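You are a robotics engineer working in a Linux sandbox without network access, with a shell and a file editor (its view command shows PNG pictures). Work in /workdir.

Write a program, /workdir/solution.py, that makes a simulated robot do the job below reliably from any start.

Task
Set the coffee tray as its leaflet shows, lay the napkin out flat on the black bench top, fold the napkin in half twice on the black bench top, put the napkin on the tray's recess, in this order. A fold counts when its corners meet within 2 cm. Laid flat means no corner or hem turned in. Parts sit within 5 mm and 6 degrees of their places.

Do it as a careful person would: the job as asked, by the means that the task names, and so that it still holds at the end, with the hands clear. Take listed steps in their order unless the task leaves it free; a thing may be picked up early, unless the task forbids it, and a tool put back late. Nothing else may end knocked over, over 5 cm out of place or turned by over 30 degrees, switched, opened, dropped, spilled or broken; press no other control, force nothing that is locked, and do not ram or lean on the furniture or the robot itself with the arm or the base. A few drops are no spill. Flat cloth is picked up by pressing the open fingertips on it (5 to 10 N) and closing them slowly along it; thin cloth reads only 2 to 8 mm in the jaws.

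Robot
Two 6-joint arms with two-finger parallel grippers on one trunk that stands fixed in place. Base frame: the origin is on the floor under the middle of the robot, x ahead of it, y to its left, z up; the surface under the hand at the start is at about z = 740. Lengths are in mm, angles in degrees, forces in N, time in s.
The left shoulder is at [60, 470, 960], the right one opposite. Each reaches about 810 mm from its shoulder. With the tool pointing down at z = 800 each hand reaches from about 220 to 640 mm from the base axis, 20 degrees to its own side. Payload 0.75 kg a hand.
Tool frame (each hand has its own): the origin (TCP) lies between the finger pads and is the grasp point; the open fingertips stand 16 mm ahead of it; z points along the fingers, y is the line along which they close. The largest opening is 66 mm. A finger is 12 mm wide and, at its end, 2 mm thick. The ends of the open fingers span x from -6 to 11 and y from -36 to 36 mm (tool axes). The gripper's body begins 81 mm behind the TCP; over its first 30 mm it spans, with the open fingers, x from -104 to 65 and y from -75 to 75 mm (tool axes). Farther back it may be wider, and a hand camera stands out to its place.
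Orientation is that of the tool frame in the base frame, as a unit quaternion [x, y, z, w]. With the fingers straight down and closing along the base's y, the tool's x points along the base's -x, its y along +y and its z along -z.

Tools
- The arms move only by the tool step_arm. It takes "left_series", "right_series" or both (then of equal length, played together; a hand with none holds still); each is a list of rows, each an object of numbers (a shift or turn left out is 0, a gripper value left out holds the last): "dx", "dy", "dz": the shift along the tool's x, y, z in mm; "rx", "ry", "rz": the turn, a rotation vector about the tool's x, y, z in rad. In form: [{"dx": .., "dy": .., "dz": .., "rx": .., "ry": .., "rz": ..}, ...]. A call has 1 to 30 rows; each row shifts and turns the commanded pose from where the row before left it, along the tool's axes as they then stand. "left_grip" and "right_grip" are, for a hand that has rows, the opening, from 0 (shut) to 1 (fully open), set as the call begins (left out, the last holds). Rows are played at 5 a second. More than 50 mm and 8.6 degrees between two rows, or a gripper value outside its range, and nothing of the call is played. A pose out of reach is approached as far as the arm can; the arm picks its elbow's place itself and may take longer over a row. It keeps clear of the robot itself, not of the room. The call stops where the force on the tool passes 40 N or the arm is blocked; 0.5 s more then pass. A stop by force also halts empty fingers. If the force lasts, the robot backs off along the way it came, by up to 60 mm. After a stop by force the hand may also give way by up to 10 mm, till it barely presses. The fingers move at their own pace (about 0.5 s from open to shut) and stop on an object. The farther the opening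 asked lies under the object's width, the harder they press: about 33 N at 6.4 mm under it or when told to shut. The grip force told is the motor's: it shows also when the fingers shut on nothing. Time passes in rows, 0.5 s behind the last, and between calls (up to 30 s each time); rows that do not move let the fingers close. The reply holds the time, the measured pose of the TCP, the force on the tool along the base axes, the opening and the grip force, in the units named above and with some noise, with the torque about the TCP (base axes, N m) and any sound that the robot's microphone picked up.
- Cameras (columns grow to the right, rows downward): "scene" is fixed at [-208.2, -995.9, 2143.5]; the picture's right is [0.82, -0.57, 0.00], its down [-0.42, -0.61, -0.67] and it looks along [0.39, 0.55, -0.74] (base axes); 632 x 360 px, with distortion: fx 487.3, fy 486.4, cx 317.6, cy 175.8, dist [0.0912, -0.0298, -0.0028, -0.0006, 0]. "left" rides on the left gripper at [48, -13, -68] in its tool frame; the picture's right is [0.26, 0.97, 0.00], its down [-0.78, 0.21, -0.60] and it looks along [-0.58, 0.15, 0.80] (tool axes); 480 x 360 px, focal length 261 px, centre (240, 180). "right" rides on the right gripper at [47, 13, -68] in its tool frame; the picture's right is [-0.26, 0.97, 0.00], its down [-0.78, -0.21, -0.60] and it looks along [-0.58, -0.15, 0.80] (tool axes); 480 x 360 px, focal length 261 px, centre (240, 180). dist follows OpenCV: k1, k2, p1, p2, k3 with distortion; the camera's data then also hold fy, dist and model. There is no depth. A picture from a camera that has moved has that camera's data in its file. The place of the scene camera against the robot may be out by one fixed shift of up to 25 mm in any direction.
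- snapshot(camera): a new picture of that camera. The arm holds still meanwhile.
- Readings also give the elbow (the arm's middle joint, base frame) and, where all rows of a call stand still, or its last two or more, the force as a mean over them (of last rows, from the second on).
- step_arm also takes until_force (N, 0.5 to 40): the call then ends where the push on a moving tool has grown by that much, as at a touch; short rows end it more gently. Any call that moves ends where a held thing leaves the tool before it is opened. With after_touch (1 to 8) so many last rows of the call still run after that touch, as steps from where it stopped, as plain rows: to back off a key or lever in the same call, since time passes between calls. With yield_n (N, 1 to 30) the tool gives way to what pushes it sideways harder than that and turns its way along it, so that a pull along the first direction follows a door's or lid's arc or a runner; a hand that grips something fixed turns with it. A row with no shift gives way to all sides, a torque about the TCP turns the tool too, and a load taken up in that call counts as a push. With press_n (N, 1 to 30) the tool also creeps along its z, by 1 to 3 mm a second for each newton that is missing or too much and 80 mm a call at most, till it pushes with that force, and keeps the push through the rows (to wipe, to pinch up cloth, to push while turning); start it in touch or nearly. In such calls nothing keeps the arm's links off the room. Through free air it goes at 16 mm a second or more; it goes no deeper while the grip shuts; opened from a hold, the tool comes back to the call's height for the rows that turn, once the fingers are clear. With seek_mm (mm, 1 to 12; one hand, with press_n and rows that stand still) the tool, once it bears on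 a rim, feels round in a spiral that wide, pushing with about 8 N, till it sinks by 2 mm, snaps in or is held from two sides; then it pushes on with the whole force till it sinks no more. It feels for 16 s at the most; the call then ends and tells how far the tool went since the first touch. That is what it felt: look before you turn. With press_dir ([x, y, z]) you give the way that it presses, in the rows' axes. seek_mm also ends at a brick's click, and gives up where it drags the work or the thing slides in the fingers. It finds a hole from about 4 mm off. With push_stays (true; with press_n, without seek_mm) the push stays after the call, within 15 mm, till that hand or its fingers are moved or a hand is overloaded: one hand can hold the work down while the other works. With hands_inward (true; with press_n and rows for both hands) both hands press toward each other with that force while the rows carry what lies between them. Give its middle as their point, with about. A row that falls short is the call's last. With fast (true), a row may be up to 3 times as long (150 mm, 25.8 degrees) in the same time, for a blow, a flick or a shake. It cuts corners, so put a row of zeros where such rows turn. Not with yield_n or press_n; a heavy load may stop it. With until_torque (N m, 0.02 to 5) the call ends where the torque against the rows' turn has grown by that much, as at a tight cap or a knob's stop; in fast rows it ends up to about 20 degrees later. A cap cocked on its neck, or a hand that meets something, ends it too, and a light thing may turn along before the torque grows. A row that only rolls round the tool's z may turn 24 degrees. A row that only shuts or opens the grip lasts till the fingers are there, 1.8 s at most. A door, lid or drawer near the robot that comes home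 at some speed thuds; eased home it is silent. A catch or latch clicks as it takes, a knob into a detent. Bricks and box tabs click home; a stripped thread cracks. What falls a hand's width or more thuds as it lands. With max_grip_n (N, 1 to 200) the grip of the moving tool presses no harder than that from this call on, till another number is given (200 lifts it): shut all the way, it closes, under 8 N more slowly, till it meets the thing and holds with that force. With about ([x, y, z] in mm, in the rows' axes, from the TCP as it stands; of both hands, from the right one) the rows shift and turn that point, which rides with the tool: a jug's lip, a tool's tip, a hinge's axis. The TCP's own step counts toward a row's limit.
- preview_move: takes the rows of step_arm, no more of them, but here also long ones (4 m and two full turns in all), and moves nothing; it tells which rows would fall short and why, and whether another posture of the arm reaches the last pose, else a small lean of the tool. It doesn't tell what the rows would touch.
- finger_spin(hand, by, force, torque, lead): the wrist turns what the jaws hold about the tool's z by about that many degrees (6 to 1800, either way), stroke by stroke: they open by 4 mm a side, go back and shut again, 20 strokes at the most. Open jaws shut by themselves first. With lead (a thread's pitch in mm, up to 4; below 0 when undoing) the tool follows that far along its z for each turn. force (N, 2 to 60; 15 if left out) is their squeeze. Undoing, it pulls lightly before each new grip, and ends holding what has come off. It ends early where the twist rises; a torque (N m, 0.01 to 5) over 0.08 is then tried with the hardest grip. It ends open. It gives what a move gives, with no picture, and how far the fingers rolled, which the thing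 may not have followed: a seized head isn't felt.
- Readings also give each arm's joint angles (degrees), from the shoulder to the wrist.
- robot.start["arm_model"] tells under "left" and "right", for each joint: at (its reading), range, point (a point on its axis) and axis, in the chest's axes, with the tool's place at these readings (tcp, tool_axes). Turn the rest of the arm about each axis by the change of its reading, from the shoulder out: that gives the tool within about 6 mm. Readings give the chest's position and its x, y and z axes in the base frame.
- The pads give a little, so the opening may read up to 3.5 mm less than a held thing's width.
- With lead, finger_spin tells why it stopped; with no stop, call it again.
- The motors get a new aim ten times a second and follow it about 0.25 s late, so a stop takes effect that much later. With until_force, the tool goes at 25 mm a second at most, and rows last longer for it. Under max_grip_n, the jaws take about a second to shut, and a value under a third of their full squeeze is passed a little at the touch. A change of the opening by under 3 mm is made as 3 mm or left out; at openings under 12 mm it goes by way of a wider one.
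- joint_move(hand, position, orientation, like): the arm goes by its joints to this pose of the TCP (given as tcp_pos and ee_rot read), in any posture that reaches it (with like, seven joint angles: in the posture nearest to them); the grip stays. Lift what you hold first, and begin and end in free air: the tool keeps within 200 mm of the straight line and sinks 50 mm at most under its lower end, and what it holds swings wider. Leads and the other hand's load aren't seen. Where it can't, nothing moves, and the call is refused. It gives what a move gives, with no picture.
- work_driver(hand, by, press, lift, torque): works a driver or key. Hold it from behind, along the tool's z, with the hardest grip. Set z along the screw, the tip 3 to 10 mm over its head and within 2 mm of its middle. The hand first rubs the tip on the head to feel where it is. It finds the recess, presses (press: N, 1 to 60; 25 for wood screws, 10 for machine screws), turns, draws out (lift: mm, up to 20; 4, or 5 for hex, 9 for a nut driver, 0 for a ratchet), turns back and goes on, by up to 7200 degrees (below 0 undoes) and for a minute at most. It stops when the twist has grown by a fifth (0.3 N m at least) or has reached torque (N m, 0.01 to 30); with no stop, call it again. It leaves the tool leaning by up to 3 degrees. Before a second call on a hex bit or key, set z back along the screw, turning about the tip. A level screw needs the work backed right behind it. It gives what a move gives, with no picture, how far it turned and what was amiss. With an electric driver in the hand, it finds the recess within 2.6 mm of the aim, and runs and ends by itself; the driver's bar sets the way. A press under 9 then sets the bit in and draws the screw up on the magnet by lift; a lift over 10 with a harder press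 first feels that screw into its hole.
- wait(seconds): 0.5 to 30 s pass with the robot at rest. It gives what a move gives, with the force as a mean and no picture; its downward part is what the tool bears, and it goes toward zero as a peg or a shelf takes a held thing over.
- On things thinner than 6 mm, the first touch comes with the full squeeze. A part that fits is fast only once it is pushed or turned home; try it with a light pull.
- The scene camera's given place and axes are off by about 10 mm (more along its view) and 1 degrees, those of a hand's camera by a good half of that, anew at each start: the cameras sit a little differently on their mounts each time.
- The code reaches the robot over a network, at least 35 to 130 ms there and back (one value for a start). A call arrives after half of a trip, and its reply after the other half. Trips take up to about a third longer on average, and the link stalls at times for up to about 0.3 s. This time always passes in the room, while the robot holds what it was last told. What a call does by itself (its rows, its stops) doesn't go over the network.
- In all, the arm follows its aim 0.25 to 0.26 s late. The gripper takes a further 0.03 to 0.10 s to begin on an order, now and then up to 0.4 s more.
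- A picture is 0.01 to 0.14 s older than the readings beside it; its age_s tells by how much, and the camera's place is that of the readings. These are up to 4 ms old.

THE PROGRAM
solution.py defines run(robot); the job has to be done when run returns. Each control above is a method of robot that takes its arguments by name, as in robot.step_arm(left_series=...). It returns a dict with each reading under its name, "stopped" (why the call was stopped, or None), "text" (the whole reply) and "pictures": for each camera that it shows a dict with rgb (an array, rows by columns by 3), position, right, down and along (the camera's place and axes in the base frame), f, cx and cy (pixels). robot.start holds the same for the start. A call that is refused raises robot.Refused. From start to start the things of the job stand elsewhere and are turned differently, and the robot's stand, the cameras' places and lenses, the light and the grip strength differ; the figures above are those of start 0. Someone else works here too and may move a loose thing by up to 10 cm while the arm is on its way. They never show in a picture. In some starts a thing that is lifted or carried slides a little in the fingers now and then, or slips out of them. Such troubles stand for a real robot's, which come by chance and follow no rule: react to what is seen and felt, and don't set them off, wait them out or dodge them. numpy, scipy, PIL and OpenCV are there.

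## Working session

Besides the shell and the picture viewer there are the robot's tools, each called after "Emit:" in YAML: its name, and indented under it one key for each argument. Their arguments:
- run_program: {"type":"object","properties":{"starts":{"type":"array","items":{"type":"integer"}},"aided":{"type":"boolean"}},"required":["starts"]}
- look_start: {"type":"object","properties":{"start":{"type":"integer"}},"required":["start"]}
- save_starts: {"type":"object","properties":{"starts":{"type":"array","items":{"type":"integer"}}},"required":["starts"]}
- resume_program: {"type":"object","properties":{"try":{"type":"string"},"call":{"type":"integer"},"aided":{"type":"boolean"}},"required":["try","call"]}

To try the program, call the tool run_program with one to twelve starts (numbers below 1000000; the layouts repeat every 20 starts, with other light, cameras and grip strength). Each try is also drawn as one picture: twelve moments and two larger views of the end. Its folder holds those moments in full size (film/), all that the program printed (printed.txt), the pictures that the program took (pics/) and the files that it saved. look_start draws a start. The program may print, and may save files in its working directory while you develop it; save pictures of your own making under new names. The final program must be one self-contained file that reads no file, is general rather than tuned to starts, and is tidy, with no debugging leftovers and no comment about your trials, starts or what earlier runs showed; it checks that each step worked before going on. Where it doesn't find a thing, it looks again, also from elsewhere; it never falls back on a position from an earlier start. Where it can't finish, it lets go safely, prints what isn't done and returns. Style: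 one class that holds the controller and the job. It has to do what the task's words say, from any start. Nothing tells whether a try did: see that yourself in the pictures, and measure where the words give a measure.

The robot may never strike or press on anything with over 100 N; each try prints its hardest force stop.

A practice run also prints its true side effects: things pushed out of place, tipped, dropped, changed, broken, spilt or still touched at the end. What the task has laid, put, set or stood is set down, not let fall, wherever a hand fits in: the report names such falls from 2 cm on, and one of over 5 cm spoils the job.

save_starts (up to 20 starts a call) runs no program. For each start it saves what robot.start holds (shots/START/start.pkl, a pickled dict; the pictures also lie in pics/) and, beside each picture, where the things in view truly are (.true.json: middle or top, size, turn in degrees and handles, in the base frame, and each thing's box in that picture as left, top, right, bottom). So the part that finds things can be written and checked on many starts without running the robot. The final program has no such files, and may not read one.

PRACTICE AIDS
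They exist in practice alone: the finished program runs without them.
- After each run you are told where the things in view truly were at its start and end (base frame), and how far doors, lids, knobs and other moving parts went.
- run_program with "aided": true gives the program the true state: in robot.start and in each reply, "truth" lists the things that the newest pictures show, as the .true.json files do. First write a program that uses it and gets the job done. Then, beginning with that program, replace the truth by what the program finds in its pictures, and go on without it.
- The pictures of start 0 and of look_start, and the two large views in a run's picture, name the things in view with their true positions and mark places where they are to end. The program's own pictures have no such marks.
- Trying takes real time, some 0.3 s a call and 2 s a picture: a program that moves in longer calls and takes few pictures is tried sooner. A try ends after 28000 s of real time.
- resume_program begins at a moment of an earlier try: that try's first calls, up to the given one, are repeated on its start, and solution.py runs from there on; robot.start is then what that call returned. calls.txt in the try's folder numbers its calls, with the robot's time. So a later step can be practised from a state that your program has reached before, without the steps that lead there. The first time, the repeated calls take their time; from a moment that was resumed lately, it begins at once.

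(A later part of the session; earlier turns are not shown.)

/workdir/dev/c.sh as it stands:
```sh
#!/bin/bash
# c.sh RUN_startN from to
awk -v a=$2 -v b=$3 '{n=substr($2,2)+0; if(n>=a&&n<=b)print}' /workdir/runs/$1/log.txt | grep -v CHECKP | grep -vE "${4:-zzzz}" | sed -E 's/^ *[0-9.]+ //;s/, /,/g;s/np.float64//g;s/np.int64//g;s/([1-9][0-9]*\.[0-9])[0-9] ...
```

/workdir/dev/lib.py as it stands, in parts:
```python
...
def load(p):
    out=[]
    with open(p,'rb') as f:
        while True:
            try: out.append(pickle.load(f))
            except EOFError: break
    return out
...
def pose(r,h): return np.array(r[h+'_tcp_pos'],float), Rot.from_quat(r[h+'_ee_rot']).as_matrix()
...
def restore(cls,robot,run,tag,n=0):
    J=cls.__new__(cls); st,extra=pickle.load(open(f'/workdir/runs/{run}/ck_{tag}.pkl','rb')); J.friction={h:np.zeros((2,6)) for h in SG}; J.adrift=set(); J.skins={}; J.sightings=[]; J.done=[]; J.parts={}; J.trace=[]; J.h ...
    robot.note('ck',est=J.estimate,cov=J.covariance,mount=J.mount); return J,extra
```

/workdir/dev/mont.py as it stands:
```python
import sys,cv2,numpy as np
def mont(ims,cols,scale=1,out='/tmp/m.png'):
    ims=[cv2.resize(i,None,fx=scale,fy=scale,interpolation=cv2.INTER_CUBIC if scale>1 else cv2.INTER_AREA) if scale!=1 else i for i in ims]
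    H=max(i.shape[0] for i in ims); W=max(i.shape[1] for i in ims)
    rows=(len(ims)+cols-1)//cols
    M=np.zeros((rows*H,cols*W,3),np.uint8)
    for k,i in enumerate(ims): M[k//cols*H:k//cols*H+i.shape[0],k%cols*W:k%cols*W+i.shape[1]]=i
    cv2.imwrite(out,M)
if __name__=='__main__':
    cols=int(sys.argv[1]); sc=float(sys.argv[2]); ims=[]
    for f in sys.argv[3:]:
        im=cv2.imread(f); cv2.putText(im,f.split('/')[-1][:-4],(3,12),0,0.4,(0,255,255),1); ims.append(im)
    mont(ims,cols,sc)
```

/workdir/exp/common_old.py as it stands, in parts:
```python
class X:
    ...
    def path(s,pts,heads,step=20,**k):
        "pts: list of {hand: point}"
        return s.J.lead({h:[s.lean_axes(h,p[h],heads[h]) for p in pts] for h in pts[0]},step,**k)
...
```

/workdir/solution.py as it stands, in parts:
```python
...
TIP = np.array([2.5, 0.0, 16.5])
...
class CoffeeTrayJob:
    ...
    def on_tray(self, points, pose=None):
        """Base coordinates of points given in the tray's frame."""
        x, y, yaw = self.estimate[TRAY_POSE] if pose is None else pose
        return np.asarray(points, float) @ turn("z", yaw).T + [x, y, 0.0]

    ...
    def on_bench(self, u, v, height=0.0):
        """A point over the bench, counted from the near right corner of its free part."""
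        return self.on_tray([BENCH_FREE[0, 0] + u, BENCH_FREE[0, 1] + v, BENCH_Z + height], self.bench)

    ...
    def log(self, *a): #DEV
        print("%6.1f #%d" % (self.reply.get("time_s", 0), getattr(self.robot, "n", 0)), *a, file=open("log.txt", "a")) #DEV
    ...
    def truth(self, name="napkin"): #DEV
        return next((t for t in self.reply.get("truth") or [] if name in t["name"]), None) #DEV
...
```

```bash
cd /workdir; cat dev/cyc.py; python3 - <<'E'
import cv2,numpy as np,glob
L=[(0,156),(0,194),(0,271),(10,75),(10,168),(12,155),(12,256),(3,78),(3,97),(3,272),(5,75),(5,198),(7,145),(7,201),(2,161),(11,75),(2,223),(12,77)]
ims=[]
for s,n in L:
    im=cv2.imread('runs/094_start%d/map_%03d_survey.png'%(s,n))[0:450,40:520].copy(); im=cv2.resize(im,None,fx=.66,fy=.66,interpolation=cv2.INTER_AREA); cv2.putText(im,'%d_%d'%(s,n),(2,290),0,.5,(0,255,255)); ims.append(im)
cv2.imwrite('/tmp/m.png',np.vstack([np.hstack(ims[k:k+6]) for k in range(0,18,6)]))
E
```

```text
"cyc.py RUN : for every flatten cycle the survey before, the holds map and the survey after"
import sys,glob,re,cv2,numpy as np
rows=[]
for d in sorted([d for a in sys.argv[1:] for d in glob.glob('/workdir/runs/%s*'%a)],key=lambda d:int(d.split('start')[1])):
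    M=sorted(glob.glob(d+'/map_*'),key=lambda m:(int(re.search(r'map_(\d+)',m)[1]),'holds' in m)); txt=open(d+'/log.txt').read()
    S=[m for m in M if 'survey' in m]; num=lambda m:int(re.search(r'map_(\d+)',m)[1])
    for h in [m for m in M if 'holds' in m]:
        n=num(h); trio=[[m for m in S if num(m)<n][-1],h]+[m for m in S if num(m)>n][:1]; ims=[]
        for m in trio:
            im=cv2.imread(m); t=re.search(r'#%d TRUTH survey \S+ (\[\[.*?\]\])'%num(m),txt)
            if t:
                for k,c in enumerate(eval(t[1])): cv2.putText(im,str(k),(c[1]+90-5,c[0]+40+5),0,.6,(0,255,255) if c[2]<4 else (255,255,0),2)
            im=cv2.resize(im[10:470,50:510],None,fx=.52,fy=.52,interpolation=cv2.INTER_AREA); cv2.putText(im,d.split('start')[1]+' #%d'%num(m),(2,im.shape[0]-4),0,.4,(0,255,255)); ims.append(im)
        ims+=[0*ims[0]]*(3-len(ims)); rows.append(np.hstack(ims+[np.full((ims[0].shape[0],6,3),255,np.uint8)]))
rows+=[0*rows[0]]*(-len(rows)%2)
cv2.imwrite('/tmp/m.png',np.vstack([np.hstack(rows[k:k+2]) for k in range(0,len(rows),2)]))
```

View /tmp/m.png

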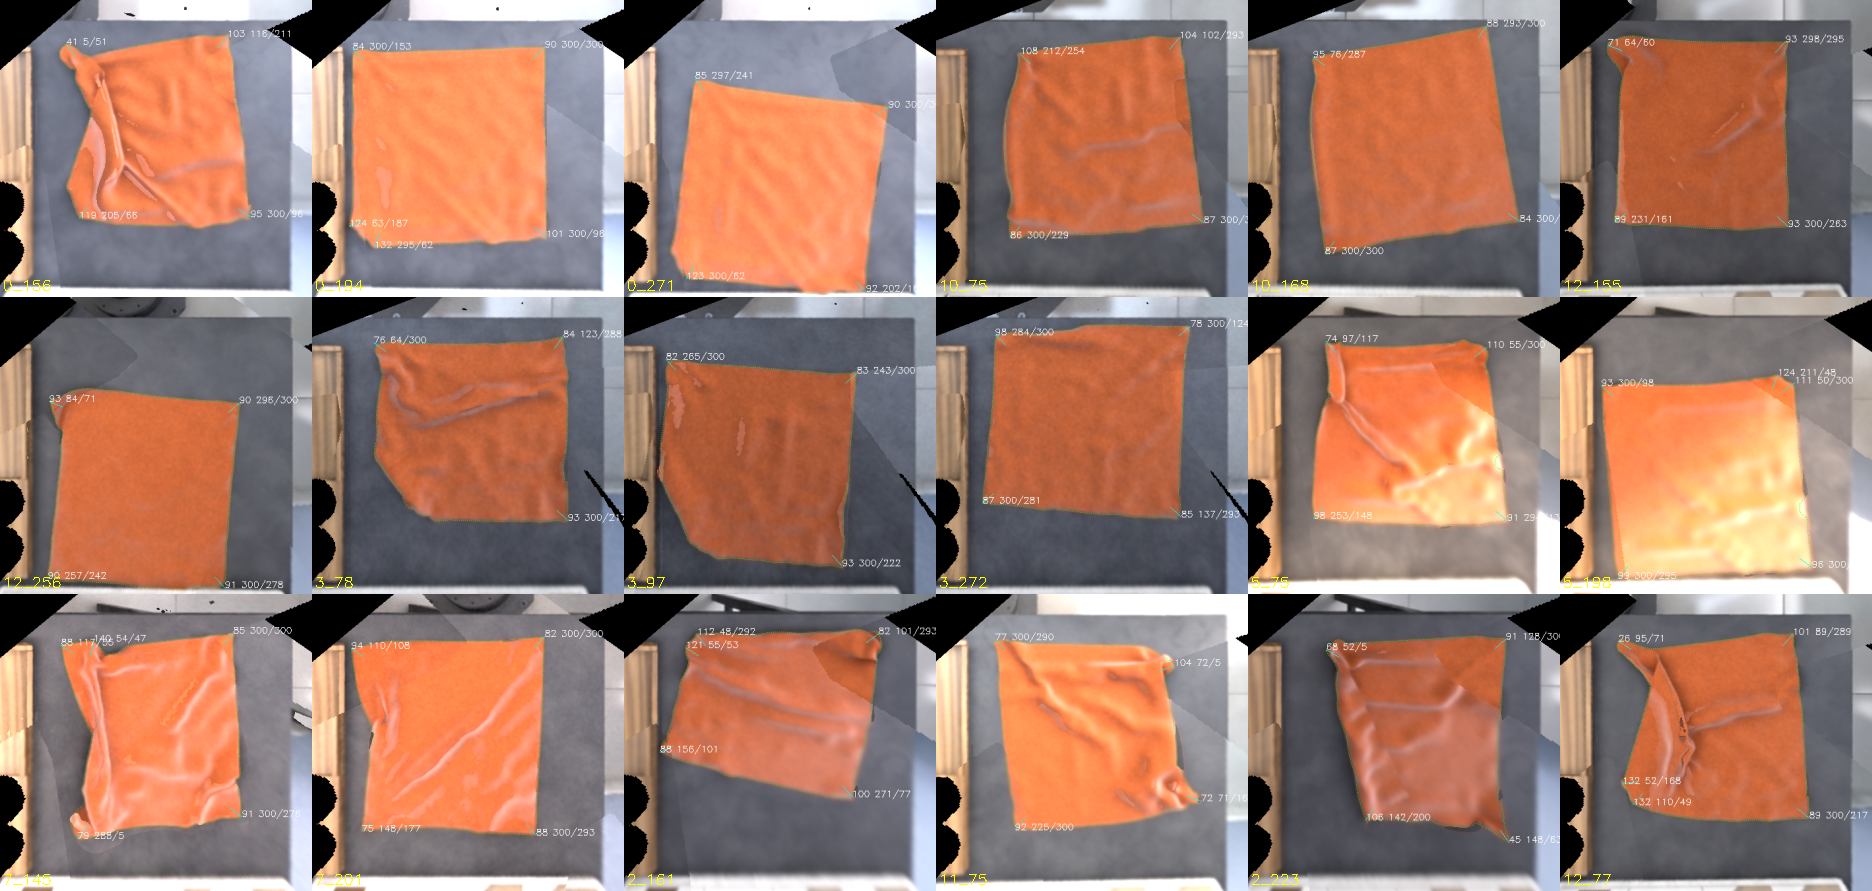

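```bash
cd /workdir; cat dev/replay.py | head -40; cat > dev/mid.py <<'E'
import sys,glob,re,numpy as np; sys.path.insert(0,'/workdir/dev')
from lib import *
ns={}; exec(open('/workdir/solution.py').read(),ns); TIP=ns['TIP']
class R:
    start={}
    def note(s,*a,**k): pass
np.set_printoptions(precision=1,suppress=True,linewidth=200)
for d in sorted(glob.glob('/workdir/runs/%s_*'%sys.argv[1])):
    for f in sorted(glob.glob(d+'/ck_mid*')):
        tag=f.split('ck_')[1][:-4]; n0=int(tag[3:]); J,_=restore(ns['CoffeeTrayJob'],R(),d.split('/')[-1],tag)
        L=[e for e in load(d+'/log.pkl') if e[0]!='note']; ty=round((J.estimate[35]+72)/100)*100-72; o=J.on_bench(0,0); print('==',d.split('/')[-1],tag)
        for n in range(n0,n0+16):
            name,kw,r=L[n]
            if 'left_tcp_pos' not in r: continue
            J.note(r); s=''
            for h in ('right','left'):
                p,a=J.pose(h); t=p+a@TIP-o
                if t[2]<20: s+=' %s %s roll %.1f gap %.1f F %.1f'%(h[0],t,np.degrees(a[2,1])*np.sign(a[0,1]),J.gap[h],r[h+'_ft_force'][2])
            t=J.truth(); C=(J.on_tray(np.array(t['own_corners'],float)-[460,ty,0])-o).round().astype(int).tolist() if t else ''
            if s: print(n,s,C if n in(n0+4,) or 'max_grip_n' in kw else '')
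E
python3 dev/mid.py 094 | sed 's/, /,/g;s/  */ /g'
```

```text
import sys; sys.path.insert(0,'/workdir/dev')
from lib import load, pickle
import job, numpy as np, cv2
from job import *
from mont import mont
np.set_printoptions(precision=2,suppress=True,linewidth=200)
class Fake:
    Refused=Exception
    def __init__(s,L): s.start=L[0][2]
def open_run(run):
    L=load(f'/workdir/runs/{run}/log.pkl')
    if L[1][0]=='note' and 'mount' in L[1][1]:
        J=CoffeeTrayJob.__new__(CoffeeTrayJob); J.mount=L[1][1]['mount']; J.reading={}; J.gap={'left':66,'right':66}; J.parts={}; J.held={'left':None,'right':None}; J.estimate=L[1][1]['est']
    else: J=CoffeeTrayJob(Fake(L))
    return L,J
def views(L,J,setcal=True):
    """yields (index, call number, view, last note)"""
    note=None; n=0
    for i,(name,kw,r) in enumerate(L):
        if name=='note':
            note=kw
            if setcal and 'est' in kw: J.estimate=kw['est'].copy(); J.covariance=kw['cov'].copy()
            continue
        n+=name!='start'
        if 'left_tcp_pos' in r: J.note(r)
        if name=='snapshot':
            v=J.make_view(kw['camera'],r['pictures'][kw['camera']]); v.raw=r['pictures'][kw['camera']]['rgb']; v.truth=r.get('truth'); v.n=n
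            yield i,n,v,note
def bgr(rgb): return np.clip(rgb,0,255).astype(np.uint8)[...,::-1].copy()
== 094_start1 mid88
91 r [160.4 85.1 15.1] roll 0.3 gap 57.7 F 2.9 
92 r [160.3 86.2 6. ] roll 0.1 gap 57.7 F 3.0 [[301,49,1],[13,59,11],[14,347,2],[303,337,1]]
93 r [160.8 86.3 5.3] roll 0.3 gap 57.7 F 11.4 
94 r [160.8 86.3 5.3] roll 0.3 gap 57.7 F 10.8 
95 r [160.8 86.3 5.3] roll 0.3 gap 57.7 F 11.8 
96 r [160.8 86.3 5.3] roll 0.3 gap 57.7 F 11.6 l [161.3 316.2 12.1] roll -0.2 gap 58.1 F 4.2 
97 r [160.8 86.3 5.3] roll 0.3 gap 57.7 F 11.4 l [162.5 315. 3.4] roll -0.3 gap 58.1 F 3.4 
98 r [160.8 86.3 5.3] roll 0.3 gap 57.7 F 12.0 l [163.7 314.7 1.4] roll 0.1 gap 57.7 F 8.0 
99 r [160.8 86.3 5.3] roll 0.3 gap 57.7 F 10.8 l [163.8 314.7 1.4] roll 0.1 gap 58.1 F 8.8 
100 r [156.7 89.9 5.1] roll 0.5 gap 11.2 F 9.9 l [164. 314.4 1.3] roll 0.1 gap 2.4 F 10.8 [[272,49,1],[28,66,14],[47,358,1],[276,342,1]]
101 r [158.2 89.2 5.3] roll 0.7 gap 2.1 F 9.9 l [164.1 314.3 1.4] roll 0.2 gap 2.1 F 10.7 [[271,48,1],[28,66,14],[47,358,2],[276,342,1]]
103 r [40. 52.9 10.7] roll 1.2 gap 2.1 F 2.0 l [ 41.7 281.6 9. ] roll 0.4 gap 2.1 F -4.2 
== 094_start11 mid165
168 r [162.4 63.5 17.1] roll 0.2 gap 57.8 F 2.5 
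169 r [161.3 62.6 13.1] roll 0.1 gap 57.8 F 3.0 [[32,326,10],[13,47,1],[305,28,5],[322,315,3]]
170 r [161.2 64.1 6.4] roll -0.1 gap 57.8 F 4.0 
171 r [161.7 64.4 5.7] roll 0.0 gap 57.8 F 9.7 
172 r [161.7 64.5 5.7] roll 0.0 gap 57.8 F 9.8 
173 r [161.7 64.5 5.7] roll 0.0 gap 57.8 F 10.5 
174 r [161.7 64.5 5.7] roll 0.0 gap 57.8 F 10.2 l [178.8 294.7 13.5] roll 0.1 gap 58.1 F 2.5 
175 r [161.7 64.5 5.7] roll 0.0 gap 57.8 F 10.2 l [178.8 294.3 3.3] roll 0.2 gap 58.1 F 3.1 
176 r [161.7 64.5 5.7] roll 0.0 gap 57.8 F 10.0 l [178.6 294.3 2.5] roll 0.2 gap 58.1 F 11.8 
177 r [157.4 67.8 5.8] roll 0.6 gap 2.4 F 9.6 l [177.8 294.8 2.3] roll 0.1 gap 18.7 F 12.5 [[52,331,8],[46,42,1],[271,22,2],[303,311,3]]
178 r [157.2 67.7 5.8] roll 0.5 gap 2.4 F 7.9 l [179.3 294.7 2.5] roll 0.3 gap 3.7 F 10.6 [[48,329,9],[46,42,1],[271,23,2],[299,311,3]]
180 r [37.7 51. 8.9] roll 2.0 gap 2.4 F 2.0 l [ 43.6 283.2 9. ] roll 0.2 gap 2.0 F -4.0 
== 094_start9 mid99
102 r [162.8 55.9 17.2] roll 0.4 gap 57.5 F 3.4 
103 r [161.9 56.1 14.1] roll 0.2 gap 57.5 F 2.2 [[25,318,6],[15,30,1],[309,19,1],[317,314,1]]
104 r [161.3 56.1 6.3] roll 0.0 gap 57.5 F 5.0 
105 r [162.1 56.7 6.6] roll 0.1 gap 57.8 F 9.5 
106 r [162.2 56.8 6.7] roll 0.3 gap 57.8 F 8.3 
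107 r [162.4 56.9 6.6] roll 0.3 gap 57.8 F 7.4 
108 r [162.3 56.9 6.6] roll 0.3 gap 57.8 F 8.3 l [175.6 287.2 13.9] roll 0.2 gap 57.8 F 3.1 
109 r [162.3 56.9 6.6] roll 0.3 gap 57.8 F 8.7 l [176. 287.2 4.1] roll 0.4 gap 57.8 F 3.1 
110 r [162.3 56.9 6.6] roll 0.3 gap 57.7 F 7.5 l [175.2 287.3 2.1] roll 0.4 gap 57.8 F 11.7 
111 r [160.1 59.4 6.1] roll 0.8 gap 2.2 F 8.0 l [175.1 285.9 1.7] roll 0.4 gap 2.7 F 12.9 [[62,329,5],[47,35,1],[276,17,1],[289,312,2]]
112 r [160.1 59.4 6.1] roll 0.8 gap 2.2 F 8.2 l [175. 285.9 1.7] roll 0.4 gap 2.7 F 13.1 [[62,329,5],[47,35,1],[276,17,1],[289,312,2]]
114 r [36.8 52.5 11. ] roll 2.6 gap 2.2 F 2.4 l [ 43. 284.4 9.8] roll 0.1 gap 2.5 F -3.3 
```

```bash
cd /workdir; for s in 0 4 6; do echo == $s; dev/c.sh 094_start$s 0 215 'TRUTH|pull|press|faults|DRAG' | cut -c1-60 | paste -sd';' | fold -w 3000; done; python3 dev/cyc.py 094; python3 -c "
import cv2; im=cv2.imread('/tmp/m.png'); print(im.shape); h=im.shape[0]//239; k=(h+1)//2*239; cv2.imwrite('/tmp/m1.png',im[:k]); cv2.imwrite('/tmp/m2.png',im[k:])"
```

```text
== 0
#2 TY -72 across 0;#7 kite [268. 71.];#14 firm ('left',2);#20 lowest [ 75. 16. -237.] 3;#24 caught 1.7 [ 1.2 -0.3 -1.5] 251 [ 54. 44. 38. 70. 22. -7;#34 LAY sideways 321 2 1.7;#47 corner left [195. 157.] 93 [48,145] 26;#54 firm ('left',0);#58 corner left [196. 151.] 105 [47,142] 39;#65 firm ('left',0);#69 corner left [196. 155.] 96 [45,130] 30;#77 firm ('left',0);#79 ALOFT ['right'];#92 kite [282. 159.];#100 firm ('left',2.4);#106 lowest [ -0. -9. -312.] 0.4;#110 caught 1.7 [ 1.3 0.3 -1.4] 314 [ 53. 37. 65. 102. 44. -;#114 LAY sideways 333 2.4 1.7;#127 corner left [124. 211.] 92 [137,63] 21;#134 firm ('left',1.7);#137 LAY toward 216 1.7 1.7
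== 4
#2 TY -72 across 90;#7 kite [200. 76.];#15 firm ('left',0);#17 kite [246. 221.];#24 firm ('left',6.3);#30 lowest [ -23. -43. -350.] 7;#35 caught 1.4 [-0. 0.8 0.8] 356 [ 51. 31. 82. 112. 50. -122;#37 LAY sideways 343 1.4 1.4;#50 corner left [ 92. 211.] 124 [170,52] 61;#57 firm ('left',6.6);#58 STOPPED stopped in row 4 (left hand): the held thing lef;#58 ALOFT ['right'];#74 kite [206. 134.];#81 firm ('left',1.8);#87 lowest [ 25. 12. -174.] 0.4;#92 lowest [ -27. -24. -190.] 1.7;#97 caught 0 [-0.1 0.9 -1. ] 194 [ 52. 22. 65. 88. 46. -87.];#103 lowest [ -15. -25. -185.] 6.1;#107 caught 0 [-1.8 0.5 -0.8] 189 [ 52. 23. 61. 85. 47. -84.;#113 lowest [ -11. 42. -188.] 0.3;#117 caught 3.8 [-1.4 0.2 2.8] 192 [ 57. 35. 43. 73. 37. -70;#123 STOPPED stopped in row 4 (right hand): the held thing l;#123 ALOFT ['left'];#136 kite [217. 272.];#143 firm ('left',2.8);#152 lowest [ 10. 10. -154.] 0.3;#157 lowest [ -9. 1. -153.] 2.8;#162 caught 1.8 [ 0.2 1.8 -0.3] 154 [ 52. 31. 44. 76. 48. -7;#169 LAY sideways 173 2.4 1.8;#183 corner left [87. 76.] 162 [43,67] 70;#190 firm ('left',4.5);#201 LAY toward 235 2.1 1.8
== 6
#2 TY -72 across 90;#7 kite [152. 124.];#15 firm ('left',0.7);#17 kite [199. 178.];#24 firm ('left',3.2);#40 lowest [ 26. 24. -166.] 6.7;#41 ALOFT ['left'];#53 kite [225. 309.];#61 firm ('left',2.9);#76 lowest [ -5. 16. -138.] 3.1;#77 ALOFT ['left'];#90 kite [251. 239.];#97 firm ('left',1.1);#103 lowest [ 3. 57. -271.] 0.4;#107 caught 1.8 [0.4 0.2 0.8] 279 [ 57. 48. 35. 83. 32. -77.;#116 LAY sideways 339 1.1 1.8;#129 corner left [152. 194.] 83 [142,5] 57;#136 firm ('left',8.3);#140 LAY toward 209 2.9 1.4;#156 kite [185. 255.];#166 firm ('left',7.9);#172 lowest [ 18. -14. -236.] 1.1;#176 caught 9 [-1.1 1. -2.1] 238 [ 50. 36. 50. 89. 43. -84.];#181 STOPPED stopped in row 4 (right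 hand): the held thing l;#181 ALOFT ['left'];#194 RESULT budget
(2856, 1446, 3)
```

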